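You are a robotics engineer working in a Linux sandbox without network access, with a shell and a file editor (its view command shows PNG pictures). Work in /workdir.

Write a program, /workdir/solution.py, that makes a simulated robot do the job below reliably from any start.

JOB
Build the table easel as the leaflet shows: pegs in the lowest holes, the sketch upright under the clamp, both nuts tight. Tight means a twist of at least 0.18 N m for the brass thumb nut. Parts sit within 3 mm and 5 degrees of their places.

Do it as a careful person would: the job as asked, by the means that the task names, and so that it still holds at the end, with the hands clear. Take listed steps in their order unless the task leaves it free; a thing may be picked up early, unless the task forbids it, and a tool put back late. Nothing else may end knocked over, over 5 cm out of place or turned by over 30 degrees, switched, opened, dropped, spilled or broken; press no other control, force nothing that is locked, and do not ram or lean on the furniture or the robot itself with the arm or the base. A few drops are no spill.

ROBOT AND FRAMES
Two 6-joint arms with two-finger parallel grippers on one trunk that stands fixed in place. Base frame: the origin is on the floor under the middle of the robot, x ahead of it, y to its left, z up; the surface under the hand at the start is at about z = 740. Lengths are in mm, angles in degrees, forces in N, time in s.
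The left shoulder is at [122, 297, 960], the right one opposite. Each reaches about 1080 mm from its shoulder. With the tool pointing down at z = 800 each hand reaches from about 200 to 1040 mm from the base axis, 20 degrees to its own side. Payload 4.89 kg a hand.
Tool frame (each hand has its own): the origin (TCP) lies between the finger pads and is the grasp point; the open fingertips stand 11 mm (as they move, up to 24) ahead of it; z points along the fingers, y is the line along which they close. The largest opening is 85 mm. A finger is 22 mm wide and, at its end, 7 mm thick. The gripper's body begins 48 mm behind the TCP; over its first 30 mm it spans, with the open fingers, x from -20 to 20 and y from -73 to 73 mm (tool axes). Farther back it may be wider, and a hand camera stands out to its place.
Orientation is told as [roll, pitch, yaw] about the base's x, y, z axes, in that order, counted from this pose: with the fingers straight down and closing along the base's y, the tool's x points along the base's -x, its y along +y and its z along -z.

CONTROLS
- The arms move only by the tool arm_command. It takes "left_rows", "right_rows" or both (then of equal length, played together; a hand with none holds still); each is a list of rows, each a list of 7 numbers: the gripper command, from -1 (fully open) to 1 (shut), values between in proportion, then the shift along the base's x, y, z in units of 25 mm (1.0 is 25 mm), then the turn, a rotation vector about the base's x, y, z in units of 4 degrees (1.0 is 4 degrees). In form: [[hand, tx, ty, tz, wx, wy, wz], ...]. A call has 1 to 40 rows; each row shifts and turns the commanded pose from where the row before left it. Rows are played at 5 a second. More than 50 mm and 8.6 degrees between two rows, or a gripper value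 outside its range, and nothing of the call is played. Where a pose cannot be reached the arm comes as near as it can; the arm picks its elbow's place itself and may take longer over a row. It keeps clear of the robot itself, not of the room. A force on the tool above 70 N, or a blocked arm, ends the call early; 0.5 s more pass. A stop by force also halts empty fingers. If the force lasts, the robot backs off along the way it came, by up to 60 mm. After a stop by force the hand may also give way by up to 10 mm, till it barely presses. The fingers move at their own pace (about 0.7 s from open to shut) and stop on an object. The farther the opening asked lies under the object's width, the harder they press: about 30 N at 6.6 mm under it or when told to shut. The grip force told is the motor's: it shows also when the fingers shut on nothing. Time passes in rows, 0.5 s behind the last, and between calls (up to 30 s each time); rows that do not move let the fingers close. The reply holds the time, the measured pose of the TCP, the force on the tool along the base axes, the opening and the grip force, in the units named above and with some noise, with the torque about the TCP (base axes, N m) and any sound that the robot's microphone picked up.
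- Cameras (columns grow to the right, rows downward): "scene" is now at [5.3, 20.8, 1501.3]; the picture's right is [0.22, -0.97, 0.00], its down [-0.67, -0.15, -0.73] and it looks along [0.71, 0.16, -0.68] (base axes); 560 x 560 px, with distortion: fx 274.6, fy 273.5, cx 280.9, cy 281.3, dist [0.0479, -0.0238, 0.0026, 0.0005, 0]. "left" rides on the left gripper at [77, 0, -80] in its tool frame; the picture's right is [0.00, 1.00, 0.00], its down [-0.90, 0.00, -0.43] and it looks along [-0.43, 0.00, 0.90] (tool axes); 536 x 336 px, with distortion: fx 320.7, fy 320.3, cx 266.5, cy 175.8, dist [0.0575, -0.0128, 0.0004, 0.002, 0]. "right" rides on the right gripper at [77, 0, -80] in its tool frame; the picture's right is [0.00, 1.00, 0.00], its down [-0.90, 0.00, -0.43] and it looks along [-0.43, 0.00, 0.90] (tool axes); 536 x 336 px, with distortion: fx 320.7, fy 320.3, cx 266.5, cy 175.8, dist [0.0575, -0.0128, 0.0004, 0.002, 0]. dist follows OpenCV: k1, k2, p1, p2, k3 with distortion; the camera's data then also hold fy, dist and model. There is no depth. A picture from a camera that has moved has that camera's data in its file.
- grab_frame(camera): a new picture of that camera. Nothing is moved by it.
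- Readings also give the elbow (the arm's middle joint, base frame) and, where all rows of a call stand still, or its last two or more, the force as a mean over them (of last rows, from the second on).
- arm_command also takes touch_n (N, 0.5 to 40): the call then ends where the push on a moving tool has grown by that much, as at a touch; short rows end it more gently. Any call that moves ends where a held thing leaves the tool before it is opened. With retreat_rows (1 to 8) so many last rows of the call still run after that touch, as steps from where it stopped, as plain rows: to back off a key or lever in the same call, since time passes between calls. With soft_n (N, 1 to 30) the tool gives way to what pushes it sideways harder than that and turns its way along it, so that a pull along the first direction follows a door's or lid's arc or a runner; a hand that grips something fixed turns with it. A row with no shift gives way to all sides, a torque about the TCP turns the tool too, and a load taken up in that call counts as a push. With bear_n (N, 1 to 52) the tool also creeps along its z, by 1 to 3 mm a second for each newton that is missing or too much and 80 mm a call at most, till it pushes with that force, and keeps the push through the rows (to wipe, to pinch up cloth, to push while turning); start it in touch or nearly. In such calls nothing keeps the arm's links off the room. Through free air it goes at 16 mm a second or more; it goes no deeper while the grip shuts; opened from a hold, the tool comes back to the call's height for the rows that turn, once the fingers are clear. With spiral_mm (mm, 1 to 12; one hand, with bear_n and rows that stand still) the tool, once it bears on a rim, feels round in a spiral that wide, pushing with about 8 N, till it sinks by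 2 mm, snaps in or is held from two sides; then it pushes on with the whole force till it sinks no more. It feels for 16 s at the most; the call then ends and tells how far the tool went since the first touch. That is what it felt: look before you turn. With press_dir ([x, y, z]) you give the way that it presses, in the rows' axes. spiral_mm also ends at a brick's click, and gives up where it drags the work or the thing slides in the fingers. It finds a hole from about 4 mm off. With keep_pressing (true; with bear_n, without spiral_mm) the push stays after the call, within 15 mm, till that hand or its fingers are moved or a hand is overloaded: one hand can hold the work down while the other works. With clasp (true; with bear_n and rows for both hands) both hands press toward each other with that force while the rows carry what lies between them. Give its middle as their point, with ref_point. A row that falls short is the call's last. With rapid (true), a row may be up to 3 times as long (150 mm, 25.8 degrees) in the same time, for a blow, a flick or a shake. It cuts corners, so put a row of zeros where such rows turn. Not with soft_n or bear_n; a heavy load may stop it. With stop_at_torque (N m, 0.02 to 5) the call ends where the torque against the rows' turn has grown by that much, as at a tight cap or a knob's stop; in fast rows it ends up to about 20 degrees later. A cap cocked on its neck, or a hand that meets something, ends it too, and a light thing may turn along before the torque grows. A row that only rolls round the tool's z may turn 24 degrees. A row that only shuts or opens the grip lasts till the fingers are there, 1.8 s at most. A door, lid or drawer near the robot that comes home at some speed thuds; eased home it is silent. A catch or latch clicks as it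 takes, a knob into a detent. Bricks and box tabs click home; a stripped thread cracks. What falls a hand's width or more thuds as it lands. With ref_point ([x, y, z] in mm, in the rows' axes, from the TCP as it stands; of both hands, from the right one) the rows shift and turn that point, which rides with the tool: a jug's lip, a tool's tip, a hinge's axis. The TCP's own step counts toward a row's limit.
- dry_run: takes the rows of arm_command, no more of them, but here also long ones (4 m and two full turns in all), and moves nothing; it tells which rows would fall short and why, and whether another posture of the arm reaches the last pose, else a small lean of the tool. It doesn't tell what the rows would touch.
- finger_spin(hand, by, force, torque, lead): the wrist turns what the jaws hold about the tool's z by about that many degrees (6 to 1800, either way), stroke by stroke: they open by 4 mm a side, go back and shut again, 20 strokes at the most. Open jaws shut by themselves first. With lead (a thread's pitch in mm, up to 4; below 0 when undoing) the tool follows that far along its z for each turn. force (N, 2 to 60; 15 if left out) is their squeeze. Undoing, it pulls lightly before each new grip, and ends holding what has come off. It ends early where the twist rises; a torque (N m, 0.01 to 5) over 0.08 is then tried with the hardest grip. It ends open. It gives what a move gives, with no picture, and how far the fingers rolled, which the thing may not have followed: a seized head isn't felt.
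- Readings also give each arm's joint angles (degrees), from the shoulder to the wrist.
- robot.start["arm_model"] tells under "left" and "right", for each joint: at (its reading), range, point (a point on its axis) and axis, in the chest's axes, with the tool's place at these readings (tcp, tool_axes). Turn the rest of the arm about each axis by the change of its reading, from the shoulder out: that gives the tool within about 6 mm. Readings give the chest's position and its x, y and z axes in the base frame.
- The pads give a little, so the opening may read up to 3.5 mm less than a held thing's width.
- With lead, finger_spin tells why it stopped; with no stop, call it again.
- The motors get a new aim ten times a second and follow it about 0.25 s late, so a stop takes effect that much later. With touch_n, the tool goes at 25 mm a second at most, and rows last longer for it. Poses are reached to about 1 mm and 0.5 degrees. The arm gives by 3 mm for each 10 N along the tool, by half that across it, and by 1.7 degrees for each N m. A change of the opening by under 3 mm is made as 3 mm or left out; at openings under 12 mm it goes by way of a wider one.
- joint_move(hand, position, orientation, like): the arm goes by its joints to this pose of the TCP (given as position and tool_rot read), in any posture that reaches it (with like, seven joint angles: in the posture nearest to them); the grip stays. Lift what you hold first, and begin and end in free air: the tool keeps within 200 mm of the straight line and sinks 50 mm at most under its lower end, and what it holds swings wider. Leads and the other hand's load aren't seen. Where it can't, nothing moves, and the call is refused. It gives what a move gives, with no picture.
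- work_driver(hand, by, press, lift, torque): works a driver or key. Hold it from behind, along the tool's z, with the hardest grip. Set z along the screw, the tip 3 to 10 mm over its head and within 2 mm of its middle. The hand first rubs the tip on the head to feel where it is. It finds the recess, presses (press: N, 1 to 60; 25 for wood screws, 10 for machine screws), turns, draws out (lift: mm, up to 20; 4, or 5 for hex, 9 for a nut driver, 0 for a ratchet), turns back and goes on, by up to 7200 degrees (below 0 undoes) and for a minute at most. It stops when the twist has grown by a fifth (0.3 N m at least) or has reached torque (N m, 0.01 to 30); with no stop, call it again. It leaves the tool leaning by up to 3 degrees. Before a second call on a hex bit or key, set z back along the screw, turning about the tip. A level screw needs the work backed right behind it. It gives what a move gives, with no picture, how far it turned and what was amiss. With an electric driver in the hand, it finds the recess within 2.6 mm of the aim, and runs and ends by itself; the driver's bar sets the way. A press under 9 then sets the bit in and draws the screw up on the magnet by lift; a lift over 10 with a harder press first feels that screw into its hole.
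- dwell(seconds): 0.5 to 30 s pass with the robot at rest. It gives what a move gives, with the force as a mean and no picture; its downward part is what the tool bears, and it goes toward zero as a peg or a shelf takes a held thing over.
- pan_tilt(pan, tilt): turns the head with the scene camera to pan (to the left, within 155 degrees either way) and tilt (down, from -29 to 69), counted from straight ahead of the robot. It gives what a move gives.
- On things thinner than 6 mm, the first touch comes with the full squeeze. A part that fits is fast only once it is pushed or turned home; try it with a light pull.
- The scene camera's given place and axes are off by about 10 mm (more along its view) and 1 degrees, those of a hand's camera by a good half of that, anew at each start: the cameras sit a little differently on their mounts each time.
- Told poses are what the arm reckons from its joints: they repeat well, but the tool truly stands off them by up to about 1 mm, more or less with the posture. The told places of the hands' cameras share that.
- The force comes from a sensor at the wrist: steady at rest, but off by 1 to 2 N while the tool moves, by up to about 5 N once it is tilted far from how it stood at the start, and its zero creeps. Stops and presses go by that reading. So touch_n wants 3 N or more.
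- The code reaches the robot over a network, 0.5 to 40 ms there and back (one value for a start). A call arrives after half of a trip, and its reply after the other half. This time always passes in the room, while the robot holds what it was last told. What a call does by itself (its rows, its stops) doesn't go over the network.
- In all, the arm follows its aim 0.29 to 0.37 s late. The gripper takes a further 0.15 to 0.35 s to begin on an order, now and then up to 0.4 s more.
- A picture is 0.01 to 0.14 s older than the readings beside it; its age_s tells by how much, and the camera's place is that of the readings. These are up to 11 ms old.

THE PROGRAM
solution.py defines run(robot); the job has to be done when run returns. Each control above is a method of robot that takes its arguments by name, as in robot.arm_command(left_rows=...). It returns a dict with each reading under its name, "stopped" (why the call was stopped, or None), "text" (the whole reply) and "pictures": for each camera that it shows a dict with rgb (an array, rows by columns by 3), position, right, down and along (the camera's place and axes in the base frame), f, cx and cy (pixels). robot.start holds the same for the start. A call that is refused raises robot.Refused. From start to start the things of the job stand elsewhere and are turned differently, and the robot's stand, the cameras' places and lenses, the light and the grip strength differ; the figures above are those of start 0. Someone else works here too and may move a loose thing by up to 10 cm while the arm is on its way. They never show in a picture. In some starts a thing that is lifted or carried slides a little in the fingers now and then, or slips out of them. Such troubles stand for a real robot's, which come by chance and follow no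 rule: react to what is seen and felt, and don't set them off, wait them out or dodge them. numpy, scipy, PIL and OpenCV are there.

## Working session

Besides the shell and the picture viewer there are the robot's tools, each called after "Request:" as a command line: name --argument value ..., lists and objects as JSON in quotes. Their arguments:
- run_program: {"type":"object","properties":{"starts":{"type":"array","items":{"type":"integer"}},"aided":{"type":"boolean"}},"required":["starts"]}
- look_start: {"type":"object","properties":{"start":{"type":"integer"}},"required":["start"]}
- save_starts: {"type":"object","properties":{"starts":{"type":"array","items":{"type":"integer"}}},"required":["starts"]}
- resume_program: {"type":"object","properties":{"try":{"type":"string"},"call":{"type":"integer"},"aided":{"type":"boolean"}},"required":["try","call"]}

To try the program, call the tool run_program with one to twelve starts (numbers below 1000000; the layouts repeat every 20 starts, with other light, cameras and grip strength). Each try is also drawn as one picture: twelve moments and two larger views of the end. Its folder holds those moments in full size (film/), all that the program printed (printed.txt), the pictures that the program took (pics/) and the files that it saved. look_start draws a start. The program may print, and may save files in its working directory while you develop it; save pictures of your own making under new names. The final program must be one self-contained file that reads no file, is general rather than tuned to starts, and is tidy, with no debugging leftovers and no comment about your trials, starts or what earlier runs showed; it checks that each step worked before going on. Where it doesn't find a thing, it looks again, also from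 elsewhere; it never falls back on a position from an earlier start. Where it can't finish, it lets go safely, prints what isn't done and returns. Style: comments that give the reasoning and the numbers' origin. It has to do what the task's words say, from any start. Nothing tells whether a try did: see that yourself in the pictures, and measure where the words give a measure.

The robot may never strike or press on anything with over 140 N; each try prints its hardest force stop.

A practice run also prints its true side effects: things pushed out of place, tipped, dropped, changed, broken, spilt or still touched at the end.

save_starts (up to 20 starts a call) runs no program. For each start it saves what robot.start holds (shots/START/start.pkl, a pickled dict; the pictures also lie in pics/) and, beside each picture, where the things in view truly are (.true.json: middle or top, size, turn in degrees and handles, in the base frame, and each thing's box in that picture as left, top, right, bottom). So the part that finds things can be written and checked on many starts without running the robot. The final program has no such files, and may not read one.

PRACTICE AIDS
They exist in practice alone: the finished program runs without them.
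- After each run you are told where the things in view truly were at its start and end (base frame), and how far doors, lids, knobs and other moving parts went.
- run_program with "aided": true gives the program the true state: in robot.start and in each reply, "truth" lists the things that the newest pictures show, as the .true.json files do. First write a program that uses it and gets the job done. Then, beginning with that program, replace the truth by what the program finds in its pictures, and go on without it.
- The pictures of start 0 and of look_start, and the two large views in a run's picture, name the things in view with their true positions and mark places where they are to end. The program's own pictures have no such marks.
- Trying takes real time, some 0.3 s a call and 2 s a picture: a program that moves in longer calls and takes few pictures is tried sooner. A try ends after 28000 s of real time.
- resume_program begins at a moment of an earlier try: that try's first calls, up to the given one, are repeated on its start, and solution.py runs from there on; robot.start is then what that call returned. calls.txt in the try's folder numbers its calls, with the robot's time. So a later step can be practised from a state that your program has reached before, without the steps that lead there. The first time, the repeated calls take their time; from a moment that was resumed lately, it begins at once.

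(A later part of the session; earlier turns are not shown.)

```bash
cd /workdir/dev; cat p8_hands.py
```

```text
# ---------------------------------------------------------------------------
# Taking things and setting them down.
# ---------------------------------------------------------------------------
HOVER = 55.0        # the hand stops this high over a grip, where its camera sees the thing
ENOUGH, AMPLE = 4.0, 14.0       # clearances: the least that is taken, and the most that counts


class Grip:
    """The tool's pose in a thing's frame.

    The fingers come down the floor's z and close along its y; their lowest corner ends at
    its origin. lean tips the hand about the closing line, above 0 with the camera up. cant
    tips it sideways, which gains 4 mm of reach a degree, but may leave the thing askew
    between the pads. cost says how much less the grip is liked, in mm of clearance.
    A grip that skims goes on down until the fingers touch what the thing lies on.
    """

    def __init__(self, floor, width, lean, cant, cost, skims=False):
        lean_lift, cant_lift = np.abs(np.sin(np.radians([lean, cant]))) * [11, width / 2 + 12]
        tips = floor @ shift(0, 0, lean_lift + cant_lift)
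        hand = DOWN @ ry(lean) @ shift(0, 0, -tip_reach(width))
        self.tool, self.entry = tips @ hand, tips @ rx(cant) @ hand
        self.width, self.cost, self.skims = width, cost, skims
        self.builds = cost < 10 and not cant    # the others only serve to lay a thing elsewhere


def all_round(step):
    return [rz(a) for a in range(0, 360, step)]


@functools.lru_cache(maxsize=None)
def grips(kind):
    """The fingertips stay 1.5 mm over what a thing lies on."""
    def plain(floor, width, cost=0, cants=(0, -8, 8)):
        return [(floor @ way, width, lean, cant, cost + abs(lean) / 8 + abs(cant) / 2)
                for way in all_round(180) for lean in (0, -18, 18, -35, 35) for cant in cants]

    def along_post(z, half):
        return shift(0, half - 1.5, z) @ rx(90) @ rz(90)

    def aslant(z, width, angle, aside, depth):
        """At an angle to a round thing's axis, so that it can be turned over by 90 degrees."""
        return [(shift(0, 0, z) @ ry(side * angle) @ shift(side * aside, 0, -depth), width, 0, 0, 10) for side in (-1, 1)]

    table = {
        "base": plain(SOCKETS @ shift(0, 0, -29), 38, cants=[0]),
        # The hand leans towards the stud, so that it is above the foot when the upright
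        # stands, and the camera sees the foot. The less it leans, the lower it must hold.
        "upright": [(rz(a) @ along_post(z, half), width, lean, 0, cost)
                    for a, half, width in ((0, 8, 22), (90, 11, 16))
                    for z, lean, cost in ((96, 52, 0), (82, 40, 1), (70, 28, 3))]
        + plain(along_post(120, 8), 22, 10) + plain(rz(90) @ along_post(120, 11), 16, 10),
        # Leaning, the hand is above the peg's axis at the hole, with the camera looking down on it.
        # The grips in the last line take one that lies.
        "peg": [(shift(6, 0, 23), 13.8, -22, 0, 0), (shift(5, 0, 22), 13.8, -40, 0, 3),
                (shift(0, 0, 24), 13.8, 0, 0, 10), (shift(-5, 0, 22), 13.8, 40, 0, 10)]
        + [(shift(5.85, 0, z) @ ry(-90), 13.8, lean, 0, cost) for z, lean, cost in ((29, 50, 4), (32, 0, 10), (32, 25, 10))],
        # The hand cannot pass between the uprights, so it holds the ledge outside them.
        "ledge": [(shift(86 * side, -9, 1.5) @ rz(90 - 90 * side * np.sign(lean)), 50, lean, 0, cost)
                  for side in (-1, 1) for lean, cost in ((48, 0), (58, 2), (-38, 4))] + plain(shift(0, -9, 1.5), 50, 10),
        "canvas": plain(shift(0, 0, CANVAS[2] - 35), CANVAS[1], cants=[0]),
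        "clamp": plain(shift(0, -9, -3.5), 50),
        "rail": plain(shift(0, 0, 1.5), 24),
        # The fingers pass the washer on both sides of its ridge. Leaning, the pads take it
        # near their lower corners. On a flat top only the very corners get down to it.
        "washer": [(shift(0, 0, -3), 21, 0, 0, 0), (shift(-5, 0, -4), 21, 22, 0, 2), (shift(5, 0, -4), 21, -22, 0, 3),
                   (shift(-5.8, 0, 1.3), 21, 58, 0, 9, True)],
        "nut": [(shift(0, 0, 2), 26.5, 0, 0, 0), (shift(0, 0, 2), 26.5, 25, 0, 10)]
        + aslant(9.75, 26.5, 45, 0, 4) + aslant(9.75, 26.5, 135, 8, 2.5),
        "cup": [(shift(0, 0, 16), 47, lean, 0, abs(lean) / 3) for lean in (0, -15, 15)]
        + aslant(28, 47, 45, 0, 10) + aslant(28, 47, 135, 0, 10),
    }
    return [Grip(way @ floor, *rest) for floor, *rest in table[kind] for way in likenesses(kind)]


def likenesses(kind):
    """The turns after which a thing is as before."""
    return all_round(15 if kind == "washer" else 30 if kind in ROUND else 180 if kind in ("upright", "rail") else 360)


def upside_down(thing):
    return thing.kind in ("nut", "cup") and thing.pose[2, 2] < -0.5


def next_rests(thing):
    """The ways to set a thing down: level, on the side that is lowest now. A nut or a cup
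    is stood up instead; from upside down, that goes by way of its side."""
    if upside_down(thing):
        return [ry(90) @ way for way in likenesses(thing.kind)]
    if thing.kind in ("nut", "cup"):
        return [shift()]
    up = max((rest[2, :3] for rest in LOOKS[thing.kind][2]), key=lambda v: v @ thing.pose[2, :3])
    return [turn(swing(thing.pose[:3, :3] @ up, Z)) @ thing.pose]


Hold = collections.namedtuple("Hold", "merit arm grip opening place source", defaults=[None] * 3)


class Hands(Room):
    def __init__(self, robot):
        super().__init__(robot)
        self.latest = None      # the kind of thing that a hand last went for
        self.misses = collections.Counter()     # by arm and grip; one that has missed is liked less

    def park(self, arm):
        if gap(arm.aim, arm.rest)[0] > 20:
            self.travel(arm, arm.rest)

    def loose(self, kind=None):
        return [t for t in self.things if t.place is None and t.kind in ([kind] if kind else MOVABLE)]

    def holds(self, thing, pose, among=None, but=()):
        """The ways to take a thing that rests at the pose, or to set it down there, best
        first; among: only these ways. Wide fingers forgive more, narrow ones fit in gaps."""
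        found = []
        for arm in self.arms:
            obstacles = self.obstacles(arm, [thing, *but], [self.other(arm).rest])
            choice = [Hold(-g.cost, arm, g) for g in grips(thing.kind)] if among is None else among
            for hold in (h for h in choice if h.arm is arm):
                poses = [moved(pose @ hold.grip.entry, (0, 0, dz)) for dz in (0, 25, HOVER)]
                if poses[0][2, 2] > -0.4 or self.room_along(arm, poses[:1], obstacles, hold.grip.width, close=True) < ENOUGH:
                    continue
                options = []
                for spare, cost in [(9, 0)] if hold.grip.skims else [(22, 0), (14, 2), (9, 5)]:
                    width = hold.grip.width + spare
                    room = self.room_along(arm, poses, obstacles, width, close=True, enough=ENOUGH)
                    if room >= ENOUGH:
                        options.append((min(room, AMPLE) - cost + self.ease(arm, poses[2]), width))
                    if room == -np.inf or room >= AMPLE:
                        break
                if options:
                    merit, width = max(options)
                    merit += hold.merit - AMPLE - 4 * self.misses[arm, hold.grip]
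                    found.append(hold._replace(merit=merit, opening=min(width, hold.opening or 85)))
        return sorted(found, key=lambda hold: -hold.merit)

    @staticmethod
    def ease(arm, T):
        """0 for a pose well inside the joints' ranges and on the arm's own side, else less."""
        return min(arm.slack(arm.posture(T)[0]) - 30, 0) / 6 + min(arm.sign * T[1, 3], 0) / 100

    def free_spots(self, thing, keep_off=()):
        """Poses in which the thing could be set down, with 25 mm of bare table round it;
        those in easy reach and near to it come first."""
        here = thing.middle()
        rests = [figure(thing.kind, rest)[0] for rest in next_rests(thing)]
        taken = [t.footprint() for t in self.things if t is not thing] + list(keep_off)
        grid = sorted(itertools.product(range(420, 860, 30), range(-540, 570, 30)),
                      key=lambda p: abs(p[0] - 600) + 0.3 * abs(abs(p[1]) - 250) + 0.3 * np.hypot(*(p - here[:2])))
        for (x, y), yaw in itertools.product(grid, (0, 180, 90, -90, 45, -45, 135, -135)):
            spots = [shift(x, y, self.table) @ rz(yaw) @ rest for rest in rests]
            patch = Thing(thing.kind, spots[0]).footprint(25)
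            if inset(self.top, cv2.boxPoints(patch)).min() > 10 and not any(overlap(patch, t) for t in taken):
                yield from spots

    def shift_to(self, thing, spots, wanted=None):
        """Move a thing to the first of the spots that a hand can take it to, and where
        wanted(pose) holds. One that is turned over may drop its last 4 mm."""
        first = self.holds(thing, thing.pose)
        for spot in itertools.islice(spots if first else (), 400):
            holds = self.holds(thing, moved(spot, (0, 0, 4 * (spot[2, :3] @ thing.pose[2, :3] < 0.7))), first)
            if holds and (wanted is None or wanted(spot)):
                self.take(thing, holds[0])
                if not self.set_down(holds[0].arm, spot):
                    raise Trouble("the %s met something on the way down" % thing.kind)
                return True
        return False

    def sight(self, arm, thing):
        """Find a resting thing exactly in a new picture."""
        view = arm.look()
        move, edges = fit([view], [thing], shift(*thing.middle()), CLOSE_UP, self.solids([thing]), (14, 8, 4, 2.5))
        log("sight", thing.kind, untwist(inv(shift(*thing.middle())) @ move @ shift(*thing.middle())), edges)  #DEV
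        shot("sight_" + thing.kind, view, [Thing(thing.kind, move @ thing.pose)], self.solids([thing]))  #DEV
        if edges < 0.5:
            raise Trouble("the %s is not where it was" % thing.kind)
        thing.pose = move @ thing.pose

    def take(self, thing, hold):
        arm, grip, self.latest = hold.arm, hold.grip, thing.kind
        log("take", thing.kind, arm.side, "merit %.1f cost %.1f opening %d" % (hold.merit, grip.cost, hold.opening))  #DEV
        self.misses[arm, grip] += 1     # until the thing is in the fingers
        self.park(self.other(arm))
        arm.opening = hold.opening
        self.travel(arm, moved(thing.pose @ grip.entry, (0, 0, HOVER)))
        self.sight(arm, thing)
        target = thing.pose @ grip.entry
        arm.way_out = moved(target, (0, 0, HOVER))
        arm.play(between(arm.aim, moved(target, (0, 0, HOVER - 5))) + between(arm.way_out, target, 5)[1:], touch_n=5)
        if grip.skims and not arm.reply["stopped"]:
            arm.line(moved(target, (0, 0, -5)), 0.5, touch_n=3)
        log("  down", untwist(inv(target) @ arm.pose), arm.force, arm.reply["stopped"], extra(arm))  #DEV
        off = untwist(inv(target) @ arm.pose)
        if np.linalg.norm(off[:3]) > 3.5 + grip.skims:
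            raise Trouble("the fingers met something on the way down to the " + thing.kind)
        # The full squeeze would shoot a washer out from between the pads' corners.
        arm.jaws(grip.width - 3 if grip.skims else 0)
        log("  shut", untwist(inv(target) @ arm.pose), arm.width, arm.squeeze, arm.force)  #DEV
        if not -3.5 < arm.width - grip.width < (0.8 if grip.builds else 2.5) or arm.squeeze < 8:
            arm.jaws(hold.opening)
            raise Trouble("the fingers did not close on the " + thing.kind)
        # The pads centre and square the thing; only a miss in their own plane remains.
        arm.gripped = thing.held = inv(grip.tool @ twist(off * [1, 0, 1, 0, 1, 0]))
        arm.load, arm.hold = thing, hold._replace(source=thing.pose)
        self.misses[arm, grip] -= 1
        if arm.line(arm.way_out, 12):
            raise Trouble("the %s did not come up" % thing.kind)
        arm.way_out = None

    def in_hand(self, arm, view):
        """Measure how the load lies between the pads, and return the share of its edges met.
        The camera sees the pads' plane edge-on, so it tells the load's tilt to 2 degrees only
        and its depth to 1.5 mm. The grip tells more, as the load rested level at a known
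        height, unless the picture shows that it has slid."""
        thing = arm.load
        if arm.width < arm.hold.grip.width - 3.5 or arm.squeeze < 3:
            arm.lost = True
            raise Trouble("the %s has slipped out of the fingers" % thing.kind)
        screens = self.solids([thing])
        up = (arm.gripped @ inv(arm.hold.source))[:3, 2]
        pads = arm.pose @ shift(0, 0, 12) @ ry(np.degrees(np.arctan2(up[0], up[2])))
        gripped = arm.pose @ arm.gripped

        def trial(sigma, x=0, z=0, tilt=0):
            pose = pads @ shift(x, 0, z) @ ry(tilt) @ inv(pads) @ gripped
            move, edges = fit([view], [Thing(thing.kind, pose)], pads, sigma, screens, (12, 6, 3, 2.5))
            return edges, move @ pose

        def likelihood(found):
            """A long slide or a tilt needs more proof than a short one, and one against gravity most."""
            move = found[1] @ inv(gripped)
            slide = apply(move, pads[:3, 3]) - pads[:3, 3]
            return found[0] - 0.005 * np.linalg.norm(slide) - 0.01 * gap(shift(), move)[1] \
                - 0.02 * max(min(slide[2], slide @ pads[:3, 2]), 0)

        edges, pose = trial((1.5, 0.3, 0.25, 0.1, 0.08, 0.2))
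        log("  in hand", untwist(inv(pads) @ pose @ inv(gripped) @ pads), edges)  #DEV
        if edges < 0.8:
            starts = [(x, 0) for x in (-12, -6, 6, 12)] + [(0, z) for z in (-18, -12, -6, 0, 6)]
            found = [trial((3, 0.3, 3, 0.2, 0.1, 0.2), *start) for start in starts]
            if thing.kind not in ("peg", "upright"):    # these point away from the camera and hardly show a tilt
                found += [trial((3, 0.3, 3, 0.2, 3.7, 0.2), 0, z, tilt) for z in (-12, -6, 0) for tilt in (-8, 0, 8)]
            slid = max(found, key=likelihood)
            log("  loose", untwist(inv(pads) @ slid[1] @ inv(gripped) @ pads)[[0, 2, 4]], slid[0], likelihood(slid))  #DEV
            if likelihood(slid) > max(edges + 0.12, 0.42):
                log("  SLID")  #DEV
                edges, pose = slid
                arm.gripped = inv(arm.pose) @ pose
        thing.held = inv(arm.pose) @ pose
        return edges

    def let_go(self, arm, way_out, spare=12):
        arm.jaws(arm.hold.grip.width + spare)
        self.solids()
        arm.load.held = None
        arm.load, arm.way_out = None, way_out
        arm.back_out()

    def set_down(self, arm, spot, doubt=False):
        """Lower the load until it touches; returns False, with the load still held, if that
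        is too high. Where it is in doubt or not seen, it may hang up to 25 mm lower."""
        thing = arm.load
        self.travel(arm, moved(spot @ inv(thing.held), (0, 0, HOVER - 15)))
        early = 25 if self.in_hand(arm, arm.look()) < 0.3 or doubt else 6
        heights = [*range(32, early, -4), *range(early, -7, -1)]
        target = spot @ inv(thing.held)
        arm.way_out = moved(target, (0, 0, HOVER))
        arm.play(between(arm.aim, moved(target, (0, 0, 36)), 8) + [moved(target, (0, 0, dz)) for dz in heights], touch_n=4)
        log("  set down", arm.pose[:3, 3] - target[:3, 3], arm.force, arm.reply["stopped"])  #DEV
        if arm.pose[2, 3] > target[2, 3] + early:
            arm.back_out()
            return False
        self.let_go(arm, arm.way_out)
        thing.pose = spot
        return True


def overlap(a, b):
    return cv2.rotatedRectangleIntersection(a, b)[0] > 0
```

```bash
cd /workdir; ls runs/039_start89 | head -150 | tr '\n' ' '; grep -n "take nut" runs/039_start89/log.txt
```

```text
calls.txt film film.png log.txt pics printed.txt s001_sight_base.jpg s002_sight_upright.jpg s003_line_upright.jpg s004_line_upright.jpg s005_done_upright.jpg s006_sight_upright.jpg s007_line_upright.jpg s008_line_upright.jpg s009_done_upright.jpg s010_sight_peg.jpg s011_line_peg.jpg s012_line_peg.jpg s013_done_peg.jpg s014_sight_peg.jpg s015_line_peg.jpg s016_line_peg.jpg s017_done_peg.jpg s018_sight_ledge.jpg s019_sight_ledge.jpg s020_line_ledge.jpg s021_done_ledge.jpg s022_sight_canvas.jpg s023_line_canvas.jpg s024_done_canvas.jpg s025_sight_clamp.jpg s026_line_clamp.jpg s027_line_clamp.jpg s028_done_clamp.jpg s029_done_clamp.jpg s030_sight_rail.jpg s031_line_rail.jpg s032_line_rail.jpg s033_done_rail.jpg s034_sight_washer.jpg s035_line_washer.jpg s036_line_washer.jpg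 s037_line_washer.jpg s038_line_washer.jpg s039_done_washer.jpg s040_sight_washer.jpg s041_line_washer.jpg s042_line_washer.jpg s043_line_washer.jpg s044_line_washer.jpg s045_done_washer.jpg s046_sight_nut.jpg s047_trouble.jpg s048_hunt_nut.jpg s049_hunt_nut.jpg s050_sight_nut.jpg s051_line_nut.jpg s052_line_nut.jpg s053_line_nut.jpg s054_done_nut.jpg s055_done_nut.jpg s056_trouble.jpg s057_hunt_nut.jpg s058_done_nut.jpg s059_done_nut.jpg s060_sight_nut.jpg s061_line_nut.jpg s062_line_nut.jpg s063_line_nut.jpg s064_done_nut.jpg s065_done_nut.jpg s066_trouble.jpg s067_hunt_nut.jpg s068_hunt_nut.jpg s069_done_nut.jpg s070_done_nut.jpg s071_sight_nut.jpg s072_line_nut.jpg s073_line_nut.jpg s074_line_nut.jpg s075_done_nut.jpg s076_done_nut.jpg s077_trouble.jpg s078_done_nut.jpg s079_done_nut.jpg s080_trouble.jpg s081_done_nut.jpg s082_done_nut.jpg s083_trouble.jpg solution.py state_00.pkl state_01.pkl state_02.pkl state_03.pkl state_04.pkl state_05.pkl state_06.pkl state_07.pkl state_08.pkl state_09.pkl state_10.pkl state_11.pkl state_113.pkl state_12.pkl state_13.pkl state_213.pkl state_313.pkl state_413.pkl state_513.pkl v001.pkl v002.pkl v003.pkl v004.pkl v005.pkl v006.pkl v007.pkl v008.pkl v009.pkl v010.pkl v011.pkl v012.pkl v013.pkl v014.pkl v015.pkl v016.pkl v017.pkl v018.pkl v019.pkl v020.pkl v021.pkl v022.pkl v023.pkl v024.pkl v025.pkl v026.pkl v027.pkl v028.pkl v029.pkl v030.pkl v031.pkl v032.pkl v033.pkl v034.pkl v035.pkl v036.pkl v037.pkl v038.pkl v039.pkl v040.pkl v041.pkl 342: 593.5 take nut left merit -1.9 cost 0.0 opening 48
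365: 685.9 take nut left merit -1.9 cost 0.0 opening 48
421: 865.1 take nut left merit -2.6 cost 0.0 opening 48
480:1458.2 take nut left merit 0.0 cost 0.0 opening 48
```

```bash
cd /workdir/dev; cat p3_parts.py | sed -n 1,156p; cat p4_fit.py
```

```text
# ---------------------------------------------------------------------------
# The kit. Sizes were measured on the parts; places follow the leaflet.
# In each part's frame x runs along the easel's width, -y is the front and z is up.
# ---------------------------------------------------------------------------
SPAN = 60.0             # the uprights stand this far to each side of the middle
PLATE = 19.8            # the top of the base's plate, which stands on low feet
SOCKET_DEPTH = 36.0
POST = 235.0            # an upright's wood; its stud goes on to STUD_TIP
STUD_TIP = 257.0
LOW_HOLE = 68.0         # the lowest of three peg holes, 35 mm apart
BOARD = 12.0            # thickness of ledge, clamp and rail
LEDGE_Z = LOW_HOLE + 7  # the ledge lies on the pegs' 14 mm heads
CANVAS = np.array([178.0, 16.0, 127.0])
SOCKETS = shift(0, 28.6, 57.3) @ rx(-10)            # top of the base's block, leaning back
FEET = SOCKETS @ shift(0, 0, -SOCKET_DEPTH)         # the sockets' floors
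# A socket is 0.5 mm wider than its upright, which therefore sags back by 0.8 degrees more.
EASEL = FEET @ shift(0, 0, SOCKET_DEPTH / 2) @ rx(-0.8) @ shift(0, 0, -SOCKET_DEPTH / 2)
RECESS = shift(82, -50, PLATE)
FLIP = rx(180)
ROUND = ("peg", "washer", "nut", "cup")
SEATS = {                                           # where the block keeps its small parts
    "nut": [shift(60, -28, 20), shift(60, 28, 20)],
    "washer": [shift(-70, -24, 28), shift(-15, -24, 28)],
    "peg": [shift(-70, 24, 4), shift(-15, 24, 4)],
}


def base_shape():
    s = Shape()
    s.box((240, 160, 17), shift(0, 0, PLATE - 8.5))
    s.solids.append((shift(0, 0, 1.5), np.array([110.0, 70.0, 1.5])))
    s.box((190, 38, 44), SOCKETS @ shift(0, 0, -22), skip=("-z",))
    for side in (-1, 1):
        s.rim(SOCKETS @ shift(side * SPAN), 22.5, 16.5)
    s.ring(RECESS, 44.4)
    return s


def upright_shape():
    s = Shape()
    s.box((22, 16, POST - 8), shift(0, 0, POST / 2), skip=("-z", "+z"))
    for z, up in ((0, -1), (POST, 1)):      # the ends have chamfers 2 mm wide and 4 mm high
        for side in (-1, 1):
            s.edge((-11, 8 * side, z - 4 * up), (11, 8 * side, z - 4 * up), side * Y, unit((0, 2 * side, up)), step=2)
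            s.edge((11 * side, -8, z - 4 * up), (11 * side, 8, z - 4 * up), side * X, unit((2 * side, 0, up)), step=2)
            s.edge((-9, 6 * side, z), (9, 6 * side, z), up * Z, unit((0, 2 * side, up)), step=2)
            s.edge((9 * side, -6, z), (9 * side, 6, z), up * Z, unit((2 * side, 0, up)), step=2)
        s.solids.append((shift(0, 0, z - 2 * up), np.array([9.0, 6.0, 2.0])))
    for k in range(3):
        for side in (-1, 1):
            s.ring(shift(0, 8 * side, LOW_HOLE + 35 * k) @ rx(-90 * side), 8.2)
    s.round(shift(), POST, STUD_TIP - 1, 5.8)
    s.ring(shift(0, 0, STUD_TIP), 3.9, outer=True)      # the flat on the stud's chamfered tip
    s.solids.append((shift(0, 0, (POST + STUD_TIP) / 2 - 1), np.array([2.0, 2.0, 11.5])))
    return s


def slider_shape(length):
    """Ledge or clamp; the origin is on the board's underside, between the square holes."""
    s = Shape()
    for side in (-1, 1):
        s.rim(shift(side * SPAN, 0, BOARD), 23, 17)
        s.rim(shift(side * SPAN) @ FLIP, 23, 17)
    if length == 200:       # the ledge: one lip, on top at the front
        s.box((length, 50, BOARD), shift(0, -9, 6), skip=("-y+z",))
        s.box((length, 3.8, 5.4), shift(0, -32, 14.7), skip=("-z",))
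    else:                   # the clamp: two lips underneath
        s.box((length, 50, BOARD), shift(0, -9, 6), skip=("-y-z", "+y-z"))
        for y in (-32, 14):
            s.box((length, 3.8, 5.4), shift(0, y, -2.7), skip=("+z",))
    return s


def rail_shape():
    s = Shape()
    s.box((170, 24, BOARD), shift(0, 0, 6))
    for side in (-1, 1):
        s.ring(shift(side * SPAN, 0, BOARD), 7.9)
        s.ring(shift(side * SPAN) @ FLIP, 7.9)
    return s


def turned_shape(*sections, bore=None):
    """A round part from (z0, z1, d0, d1) sections; its solids are the inscribed boxes."""
    s = Shape()
    for z0, z1, d0, d1 in sections:
        if z1 - z0 > 3:
            s.round(shift(), z0, z1, d0, d1)
        s.ring(shift(0, 0, z0) @ FLIP, d0, outer=True)
        s.ring(shift(0, 0, z1), d1, outer=True)
        for a in (0, 30, 60):
            s.solids.append((shift(0, 0, (z0 + z1) / 2) @ rz(a), np.array([0.35 * d0, 0.35 * d0, (z1 - z0) / 2])))
    if bore:
        s.ring(shift(0, 0, sections[0][0]) @ FLIP, bore)
        s.ring(shift(0, 0, sections[-1][1]), bore)
    return s


def peg_shape():
    """The origin is at the tip of the 16 mm pin, which tapers over its first 2 mm."""
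    s = turned_shape((1.7, 16, 7.7, 7.7), (16.4, 47.7, 13.7, 13.7))
    s.solids.append((shift(0, 0, 1), np.array([1.8, 1.8, 1.0])))
    return s


def cup_shape():
    s = turned_shape((0, 49.8, 41.5, 48))
    s.ring(shift(0, 0, 49.6), 45)
    s.solids += [(shift(0, 0, 37) @ rz(a), np.array([15.8, 15.8, 11.5])) for a in (0, 30, 60)]
    return s


def plain_shape(size, lift=0.0):
    s = Shape()
    s.box(size, shift(0, 0, lift + size[2] / 2))
    return s


def leaflet_shape():
    """A card that leans back by 32 degrees, and the foot plate behind it."""
    s = Shape()
    s.box((425, 2, 312), rx(-32) @ shift(0, 1, 156), skip=("+y",))
    s.solids.append((shift(0, 75, 2), np.array([212.0, 75.0, 2.0])))
    return s


def block_shape():
    """The small parts' block, with a ridge under each washer."""
    s = plain_shape((200, 100, 20))
    s.solids += [(seat @ shift(0, 0, -4), np.array([4.0, 18.0, 4.0])) for seat in SEATS["washer"]]
    return s


def holder_shape():
    s = plain_shape((120, 70, 8))
    s.solids.append((shift(0, 0, 15), np.array([60.0, 16.0, 15.0])))
    return s


SHAPES = {
    "base": base_shape(),
    "upright": upright_shape(),
    "peg": peg_shape(),
    "ledge": slider_shape(200),
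    "canvas": plain_shape(CANVAS),
    "clamp": slider_shape(164),
    "rail": rail_shape(),
    "washer": turned_shape((0, 2, 21, 21), bore=6.4),
    "nut": turned_shape((0, 4, 15, 15), (5, 15, 25.8, 25), bore=5.9),
    "cup": cup_shape(),
    "block": block_shape(),
    "holder": holder_shape(),
    "leaflet": leaflet_shape(),
}


# ---------------------------------------------------------------------------
# Pictures, and fitting a shape's edges to them.
# ---------------------------------------------------------------------------
class View:
    """A hand camera's picture, with its lens and its pose."""

    def __init__(self, picture, arm):
        self.rgb = np.asarray(picture["rgb"])
        self.size = np.array(self.rgb.shape[1::-1])
        self.f = np.array([picture["f"], picture.get("fy", picture["f"])])
        self.c = np.array([picture["cx"], picture["cy"]])
        self.dist = np.asarray(picture.get("dist", np.zeros(5)), float)
        self.arm, self.tool, self.width = arm, arm.pose, arm.width
        self.load = []      # the boxes of what the hand held, once that is measured
        self.hang()
        # Brightness and two colour differences. Colour weighs double: it tells things
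        # apart, while brightness also steps at shadows.
        r, g, b = np.moveaxis(cv2.GaussianBlur(self.rgb.astype(np.float32), (0, 0), 0.6), 2, 0)
        self.tones = np.dstack([(r + g + b) / 3, r - g, 0.5 * (r + g) - b])

    def hang(self):
        """Set the pose by the arm's camera mount, and mark the pixels that show the fingers.
        The camera's told place strays from the told TCP by about 2 mm, whichever way the
        hand is turned. The fingers go by the TCP, so the camera is hung on that."""
        self.pose = self.tool @ self.arm.mount
        self.blind = self.covered([(self.tool @ T, half) for T, half in finger_boxes(self.width)], 3)

    def covered(self, solids, border):
        """The pixels that the boxes cover, with a border."""
        mask = np.zeros(self.rgb.shape[:2], np.uint8)
        for solid in solids:
            points = apply(inv(self.pose), corners(*solid))
            if points[:, 2].min() > 10:
                cv2.fillConvexPoly(mask, cv2.convexHull(self.pixels(points).astype(np.int32)), 1)
        return cv2.dilate(mask, np.ones((2 * border + 1,) * 2, np.uint8)) > 0

    def tints(self):
        """Logarithms of red over green, blue over green and green. A camera's colour cast
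        and gain only add a constant to each."""
        r, g, b = np.moveaxis(np.log(cv2.GaussianBlur(self.rgb.astype(np.float32), (0, 0), 0.8) + 4), 2, 0)
        return np.dstack([r - g, b - g, g])

    def pixels(self, in_camera):
        x, y = (in_camera[:, :2] / np.maximum(in_camera[:, 2:], 1.0)).T
        k1, k2, p1, p2, k3 = self.dist
        r2 = np.minimum(x * x + y * y, 2.5)
        radial = 1 + r2 * (k1 + r2 * (k2 + r2 * k3))
        return np.c_[x * radial + 2 * p1 * x * y + p2 * (r2 + 2 * x * x),
                     y * radial + p1 * (r2 + 2 * y * y) + 2 * p2 * x * y] * self.f + self.c

    def project(self, points):
        return self.pixels(apply(inv(self.pose), np.reshape(points, (-1, 3))))

    def shows(self, uv, border=3):
        ok = ((uv > border) & (uv < self.size - 1 - border)).all(1)
        ok[ok] = ~self.blind[uv[ok, 1].round().astype(int), uv[ok, 0].round().astype(int)]
        return ok

    def rays(self, uv):
        lens = np.array([[self.f[0], 0, self.c[0]], [0, self.f[1], self.c[1]], [0, 0, 1]])
        p = cv2.undistortPoints(np.reshape(uv, (-1, 1, 2)).astype(float), lens, self.dist).reshape(-1, 2)
        return unit(np.c_[p, np.ones(len(p))] @ self.pose[:3, :3].T)

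    def at_height(self, uv, z):
        rays = self.rays(uv)
        return self.pose[:3, 3] + rays * ((z - self.pose[2, 3]) / rays[:, 2:])

    def steps(self, uv, normal, reach):
        """The steepness of the picture along each normal, every half pixel."""
        offsets = np.arange(-reach - 1, reach + 1.01, 0.5)
        tangent = normal[:, ::-1] * [-1, 1]
        profile = 0
        for side in (-1.2, 0, 1.2):
            grid = (uv + side * tangent)[:, None] + offsets[:, None] * normal[:, None]
            profile = profile + cv2.remap(self.tones, grid.astype(np.float32), None, cv2.INTER_CUBIC,
                                          borderMode=cv2.BORDER_REPLICATE) / 3
        return offsets[2:-2], np.linalg.norm(profile[:, 4:] - profile[:, :-4], axis=2) / 2


class Trace:
    """The edge points of one shape in one picture, each with the steps found near it."""
    FAINT = 2.5     # grey levels a pixel: wood grain and the cameras' noise stay under this

    def __init__(self, view, shape, in_camera, screens=()):
        self.view = view
        eye = inv(in_camera)[:3, 3]
        points, tangents, worth = shape.seen_from(eye)
        cam = apply(in_camera, points)
        uv = view.pixels(cam)
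        along = view.pixels(apply(in_camera, points + 0.5 * tangents)) - uv
        keep = (cam[:, 2] > 30) & view.shows(uv) & (np.linalg.norm(along, axis=1) * cam[:, 2] > 0.15 * view.f[0])
        keep[keep] = ~hidden(points[keep], eye, shape.solids)
        keep[keep] = ~hidden(apply(view.pose, cam[keep]), view.pose[:3, 3], [*screens, *view.load], 0.8)
        self.points, self.uv, self.worth = points[keep], uv[keep], worth[keep]
        self.normal = unit(along[keep])[:, ::-1] * [-1, 1]

    def search(self, reach):
        """Keep the three steepest steps within reach of each point."""
        self.found = np.full((len(self.uv), 3), 1e3)
        self.steep = np.zeros((len(self.uv), 3))
        if len(self.uv):
            offsets, s = self.view.steps(self.uv, self.normal, reach)
            a, b, c = s[:, :-2], s[:, 1:-1], s[:, 2:]
            peaks = np.where((b >= a) & (b > c) & (b > self.FAINT), b, 0)
            where = offsets[1:-1] + 0.25 * (a - c) / np.minimum(a - 2 * b + c, -1e-6)
            best = np.argsort(-peaks, 1)[:, :3]
            self.steep = np.take_along_axis(peaks, best, 1)
            self.found = np.where(self.steep > 0, np.take_along_axis(where, best, 1), 1e3)
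        return self

    def across(self, in_camera):
        return ((self.view.pixels(apply(in_camera, self.points)) - self.uv) * self.normal).sum(1)

    def match(self, across, scale):
        """Each point's distance to its likeliest step, and a weight that discounts strays."""
        miss = self.found - across[:, None]
        weight = self.steep / (self.steep + 8) / (1 + (miss / scale) ** 2) ** 2
        best = weight.argmax(1)[:, None]
        return np.take_along_axis(miss, best, 1)[:, 0], np.take_along_axis(weight, best, 1)[:, 0]


def adjust(sightings, poses, sigma, reaches=(8, 4, 2.5)):
    """Fit parameters so that shapes meet the edges in pictures.

    sightings: (view, shape, screens) each; poses(x): each shape's pose in its
    camera's frame; sigma: how far each parameter may be off beforehand.
    Returns the parameters and the last traces with their misses.
    """
    sigma = np.asarray(sigma, float)
    x = np.zeros(len(sigma))
    for reach in reaches:
        traces = [Trace(view, shape, T, screens).search(reach)
                  for (view, shape, screens), T in zip(sightings, poses(x))]

        def across(at):
            return [t.across(T) for t, T in zip(traces, poses(at))]

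        start, x0 = np.concatenate(across(x)), x.copy()
        slope = np.array([(np.concatenate(across(x + 0.01 * e)) - start) / 0.01 for e in np.eye(len(x))]).T
        cuts = np.cumsum([len(t.uv) for t in traces])[:-1]
        for scale in np.geomspace(0.8 * reach, 0.25 * reach, 6):
            now = np.split(start + slope @ (x - x0), cuts)
            miss, weight = map(np.concatenate, zip(*[t.match(a, scale) for t, a in zip(traces, now)]))
            # Neighbouring points share their errors, so each counts as good to 1 px only.
            normal = slope.T @ (slope * weight[:, None]) + np.diag(sigma ** -2)
            x = x + np.linalg.solve(normal, slope.T @ (weight * miss) - x / sigma ** 2)
    for t, a in zip(traces, across(x)):
        t.miss = t.match(a, 1.0)[0]
    return x, traces
```

```bash
cd /workdir; sed -n 300,425p runs/039_start89/log.txt | cut -c1-220; cd dev; python3 -c "
from mont import mont
d='/workdir/runs/039_start89/'
mont([d+f for f in ['s051_line_nut.jpg','s052_line_nut.jpg','s053_line_nut.jpg','s054_done_nut.jpg']],'/workdir/m0.png',2,1.5)"
```

```text
 530.7   mate [-0.  0. -0. -0.  0. -0.] 0.00 top [-0. -0. -0.]
 533.0   in hand [ 0.43  0.03 -0.01  0.    0.    0.  ] 0.80
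 533.0   mate [ 0.12  0.25 -0.02 -0.26  0.13 -0.  ] 0.74 top [ 0.6   1.25 -0.02]
 535.1   in hand [ 0.44  0.11 -0.01  0.   -0.    0.  ] 0.78
 535.1   loose [ 1.28 -2.61 -0.  ] 0.93 0.92
 535.1   SLID
 535.1   mate [ 0.03 -0.07 -0.27  0.08  0.03  0.  ] 0.72 top [ 0.75  0.88 -0.28]
 536.9   in hand [ 0.05 -0.01  0.02 -0.   -0.   -0.  ] 0.84
 536.9   mate [ 0.01  0.01 -0.25 -0.01  0.01 -0.  ] 0.67 top [ 0.8   0.95 -0.54]
 542.3      [-0.12  0.07 12.47 -0.04 -0.02  0.21] [0. 0. 0.] [0. 0. 0.] 19.20
 543.1      [-0.15 -0.93  9.36 -0.04 -0.02  0.21] [ 0.41  0.29 -0.42] [-0.05  0.06  0.01] 19.20
 543.9      [-0.73 -0.93  6.91 -0.04 -0.02  0.21] [0.72 0.14 0.04] [-0.04  0.1   0.02] 19.20
 544.7      [-0.43 -0.98  3.92 -0.06  0.07  0.24] [0.54 0.36 0.02] [-0.07  0.08  0.03] 19.20
 545.5      [ 0.16 -0.57  1.7  -0.04 -0.02  0.21] [ 0.73  0.04 -0.06] [-0.02  0.11  0.01] 19.20
 546.4      [-0.16 -0.97  0.69 -0.03 -0.11  0.27] [0.57 0.47 4.41] [-0.04  0.07  0.  ] 19.20
 550.4   result [ 0.93  0.02 -0.68  0.01  0.01  0.  ] 0.85 [0.85, 0.84, 0.84]
 550.4 == checkpoint 12
 550.4 take washer left merit -6.4 cost 2.0 opening 43
 557.2   arrived 0.88 0.26
 557.2 sight washer [ 0.47  0.25 -0.04  0.   -0.    0.  ] 0.94
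 560.1   down [ 1.2   0.35 -0.13  0.17 -0.1  -0.17] [0.5 0.2 1.2] None 
 561.9   shut [ 1.33  0.35 -0.19  0.17 -0.1  -0.17] 20.90 29.80 [0.33 0.09 1.15]
 574.0   arrived 1.43 0.22
 574.0   in hand [-1.64  0.12 -0.04  0.    0.    0.  ] 0.83
 574.0   easel [-0.11 -0.86  0.25  0.   -0.    0.02] 0.78
 574.0   mate [ 0. -0. -0. -0. -0. -0.] 0.00 top [-0.  0. -0.]
 575.9   in hand [-1.65  0.11 -0.04  0.    0.    0.  ] 0.77
 575.9   loose [-1.13 -1.59 -0.  ] 0.90 0.89
 575.9   mate [ 0.12  0.    0.02 -0.01  0.13 -0.  ] 0.74 top [0.6  0.03 0.01]
 578.3   in hand [-1.63  0.04 -0.03  0.    0.    0.  ] 0.77
 578.3   loose [-1.11 -1.54  0.  ] 0.88 0.87
 578.3   mate [-0.01 -0.02 -0.13  0.02 -0.01  0.  ] 0.80 top [ 0.56 -0.06 -0.12]
 580.4   in hand [-1.53  0.07 -0.04  0.    0.    0.  ] 0.81
 580.4   mate [ 0.    0.02 -0.12 -0.03  0.    0.  ] 0.69 top [ 0.56  0.08 -0.24]
 585.8      [ 0.34  0.7  12.21  0.06  0.08  0.34] [0. 0. 0.] [0. 0. 0.] 19.70
 586.6      [ 0.19  0.61 10.    0.06  0.08  0.34] [-0.22 -0.06 -0.47] [ 0.05 -0.04  0.01] 19.70
 587.4      [0.6  0.55 6.66 0.06 0.08 0.34] [-0.4   0.58  0.18] [-0.1  -0.04  0.01] 19.70
 588.2      [0.31 0.43 4.88 0.06 0.08 0.34] [-0.29  0.55  0.26] [-0.09 -0.04 -0.01] 19.70
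 589.0      [0.79 0.38 3.56 0.06 0.08 0.34] [-0.43  0.24  2.84] [-0.06 -0.05 -0.  ] 19.70
 589.9      [0.53 0.26 3.31 0.14 0.18 0.26] [-0.06  0.02  7.86] [-0.03 -0.03 -0.01] 19.70
 593.5   result [ 0.03 -0.15 -0.75  0.01 -0.02  0.  ] 0.81 [0.81, 0.81, 0.79]
 593.5 == checkpoint 13
 593.5 take nut left merit -1.9 cost 0.0 opening 48
 600.5   arrived 1.41 0.25
 600.5 sight nut [ 0.11  0.41  0.22 -0.    0.   -0.  ] 0.86
 603.4   down [-0.27 -0.2  -0.47  0.1   0.2   0.02] [0.5 0.  0.7] None 
 605.3   shut [-0.17 -0.2  -0.57  0.1   0.2   0.02] 26.90 29.70 [0.35 0.15 0.76]
 607.0    # left ['stopped in row 5 (left hand): the held thing left the tool'] [0.35 0.15 0.76] 26.90
 607.0 TROUBLE the nut has slipped out of the fingers 
 628.2   arrived 1.95 0.14
 641.9   found easel 0.62 [623.38 119.06 740.43]
 641.9   found leaflet 0.51 [902.35 485.34 740.43] -93
 641.9   found block 0.89 [ 658.22 -128.63  740.43] 91
 641.9   seat nut 0.77 0.95774037
 641.9   seat nut 0.76 0.9644503
 641.9   seat washer 0.27 0.0
 641.9   seat washer 0.24 0.0
 641.9   seat peg 0.36 0.0
 641.9   seat peg 0.28 0.0
 641.9   found cup 0.77 [543.46 -46.01 740.43] 0
 665.9   hunt nut 0.82 [ 687.23 -188.17  767.93] 5
 665.9     close 0.88 [ 687.08 -187.97  767.56] tilt 0.00
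 685.9   hunt nut 0.82 [ 629.29 -186.42  767.93] 5
 685.9     close 0.87 [ 629.06 -186.41  767.63] tilt 0.00
 685.9 == checkpoint 113
 685.9 take nut left merit -1.9 cost 0.0 opening 48
 694.8   arrived 2.79 0.42
 699.5   arrived 0.46 0.29
 699.5 sight nut [-0.21  0.23  0.42 -0.   -0.   -0.01] 0.88
 702.5   down [ 0.54 -0.32  0.22 -0.2  -0.3  -0.05] [0.6 0.7 0.2] None 
 704.1   shut [ 0.54 -0.32  0.22 -0.2  -0.3  -0.05] 26.90 29.50 [0.78 0.45 0.61]
 710.8   arrived 0.36 0.36
 710.8   in hand [-0.43  0.04  0.   -0.   -0.    0.  ] 0.89
 710.8   easel [ 0.    0.12  0.89 -0.   -0.   -0.26] 0.46
 710.8   mate [-0.08 -0.26  0.03  0.06 -0.08 -0.01] 0.46 top [-0.39 -0.5   0.03]
 718.5   in hand [-0.41  0.04  0.04 -0.   -0.    0.  ] 0.89
 718.5   mate [-0.05 -0.1  -0.05 -0.02 -0.06 -0.  ] 0.37 top [-0.68 -0.52 -0.02]
 720.2   in hand [-0.4   0.06  0.03 -0.   -0.    0.  ] 0.90
 720.2   mate [-0.04 -0.11 -0.02 -0.05 -0.04 -0.  ] 0.30 top [-0.87 -0.46 -0.04]
 725.8      [ 0.63 -0.28 10.36  0.2  -0.09 -0.02] [0. 0. 0.] [0. 0. 0.] 26.90
 726.6      [ 0.86  0.28  7.51  0.2  -0.09 -0.02] [0.24 0.31 1.28] [-0.09  0.05  0.02] 26.90
 727.4      [ 0.95  0.21  7.39  0.3  -0.18 -0.03] [0.25 0.19 4.82] [-0.02  0.04 -0.  ] 26.90
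 748.9    # left ['heard: thud, thud, thud', 'fingers rolled: 90.0', 'strokes: 2', 'stopped: the grip shut on nothing'] [2.  1.1 4.8] 26.90
 748.9     spin 1800 5.19 0.00 [0.99 0.71 1.57] [-0.11  0.15  0.03]
 751.0    # left ['fingers rolled: 0.0', 'strokes: 0', 'stopped: the jaws are shut, and hold nothing'] [0.99 0.71 1.57] 0.00
 751.0     spin -360 5.20 0.00 [0.95 0.65 0.59] [-0.11  0.16  0.04]
 753.1    # left ['fingers rolled: 0.0', 'strokes: 0', 'stopped: the jaws are shut, and hold nothing'] [0.95 0.65 0.59] 0.00
 753.1     spin 1800 5.20 0.00 [0.96 0.67 0.56] [-0.13  0.15  0.04]
 755.2    # left ['fingers rolled: 0.0', 'strokes: 0', 'stopped: the jaws are shut, and hold nothing'] [0.96 0.67 0.56] 0.00
 755.2     spin -360 5.20 0.00 [0.96 0.69 0.55] [-0.05  0.14  0.02]
 757.4    # left ['fingers rolled: 0.0', 'strokes: 0', 'stopped: the jaws are shut, and hold nothing'] [0.96 0.69 0.55] 0.00
 757.4     spin 1800 5.20 0.00 [0.94 0.7  0.55] [-0.08  0.13  0.04]
 759.5    # left ['fingers rolled: 0.0', 'strokes: 0', 'stopped: the jaws are shut, and hold nothing'] [0.94 0.7  0.55] 0.00
 759.5     spin -360 5.20 0.00 [0.91 0.73 0.54] [-0.08  0.11  0.03]
 761.6    # left ['fingers rolled: 0.0', 'strokes: 0', 'stopped: the jaws are shut, and hold nothing'] [0.91 0.73 0.54] 0.00
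 761.6     spin 1800 5.20 0.00 [0.92 0.7  0.5 ] [-0.09  0.14  0.03]
 763.7    # left ['fingers rolled: 0.0', 'strokes: 0', 'stopped: the jaws are shut, and hold nothing'] [0.92 0.7  0.5 ] 0.00
 763.7     spin -360 5.20 0.00 [0.92 0.68 0.53] [-0.08  0.13  0.04]
 766.7   result [-0.45 -0.6  -0.56  0.07 -0.   -0.  ] 0.25 [0.25, 0.14, 0.14]
 779.1   result [-0.26  1.49 -4.01  0.22 -0.07  0.  ] 0.28 [0.28, 0.27, 0.26]
 779.1 TROUBLE the nut is not seen in its place 
 797.5   arrived 0.14 0.14
 810.4   found easel 0.69 [623.44 118.42 741.32]
 810.4   found leaflet 0.51 [901.97 485.91 740.43] -93
 810.4   found block 0.90 [ 658.3  -128.41  740.43] -89
 810.4   seat nut 0.16 0.0
 810.4   seat nut 0.79 0.9532552
 810.4   seat washer 0.35 0.0
 810.4   seat washer 0.27 0.0
 810.4   seat peg 0.25 0.0
 810.4   seat peg 0.26 0.05102041
 810.4   found cup 0.81 [543.61 -46.59 740.43] 0
 831.7   hunt nut 0.84 [ 687.56 -188.02  767.93] 5
 831.7     close 0.85 [ 687.06 -188.    767.65] tilt 0.00
 841.6   arrived 1.01 0.14
 849.4   arrived 0.90 0.20
 849.4   hunt nut 0.33 [1124.27  228.31  772.77] 1
 849.4 == checkpoint 213
 852.3   arrived 0.63 0.28
 852.3   result [-1.36  0.11  0.09  0.03 -0.03 -0.  ] 0.36 [0.36, 0.34, 0.37]
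 865.1   result [ 1.54  1.04 -4.67  0.03  0.    0.  ] 0.29 [0.29, 0.25, 0.27]
 865.1 take nut left merit -2.6 cost 0.0 opening 48
 869.4   arrived 1.12 0.32
 869.4 sight nut [ 0.13  0.07  0.25  0.   -0.   -0.  ] 0.83
 872.5   down [-0.93  0.09 -0.83  0.3   0.    0.04] [0.7 0.3 0.1] None 
 874.3   shut [-0.93  0.09 -0.93  0.3   0.    0.04] 26.90 30.00 [0.87 0.21 0.46]
```

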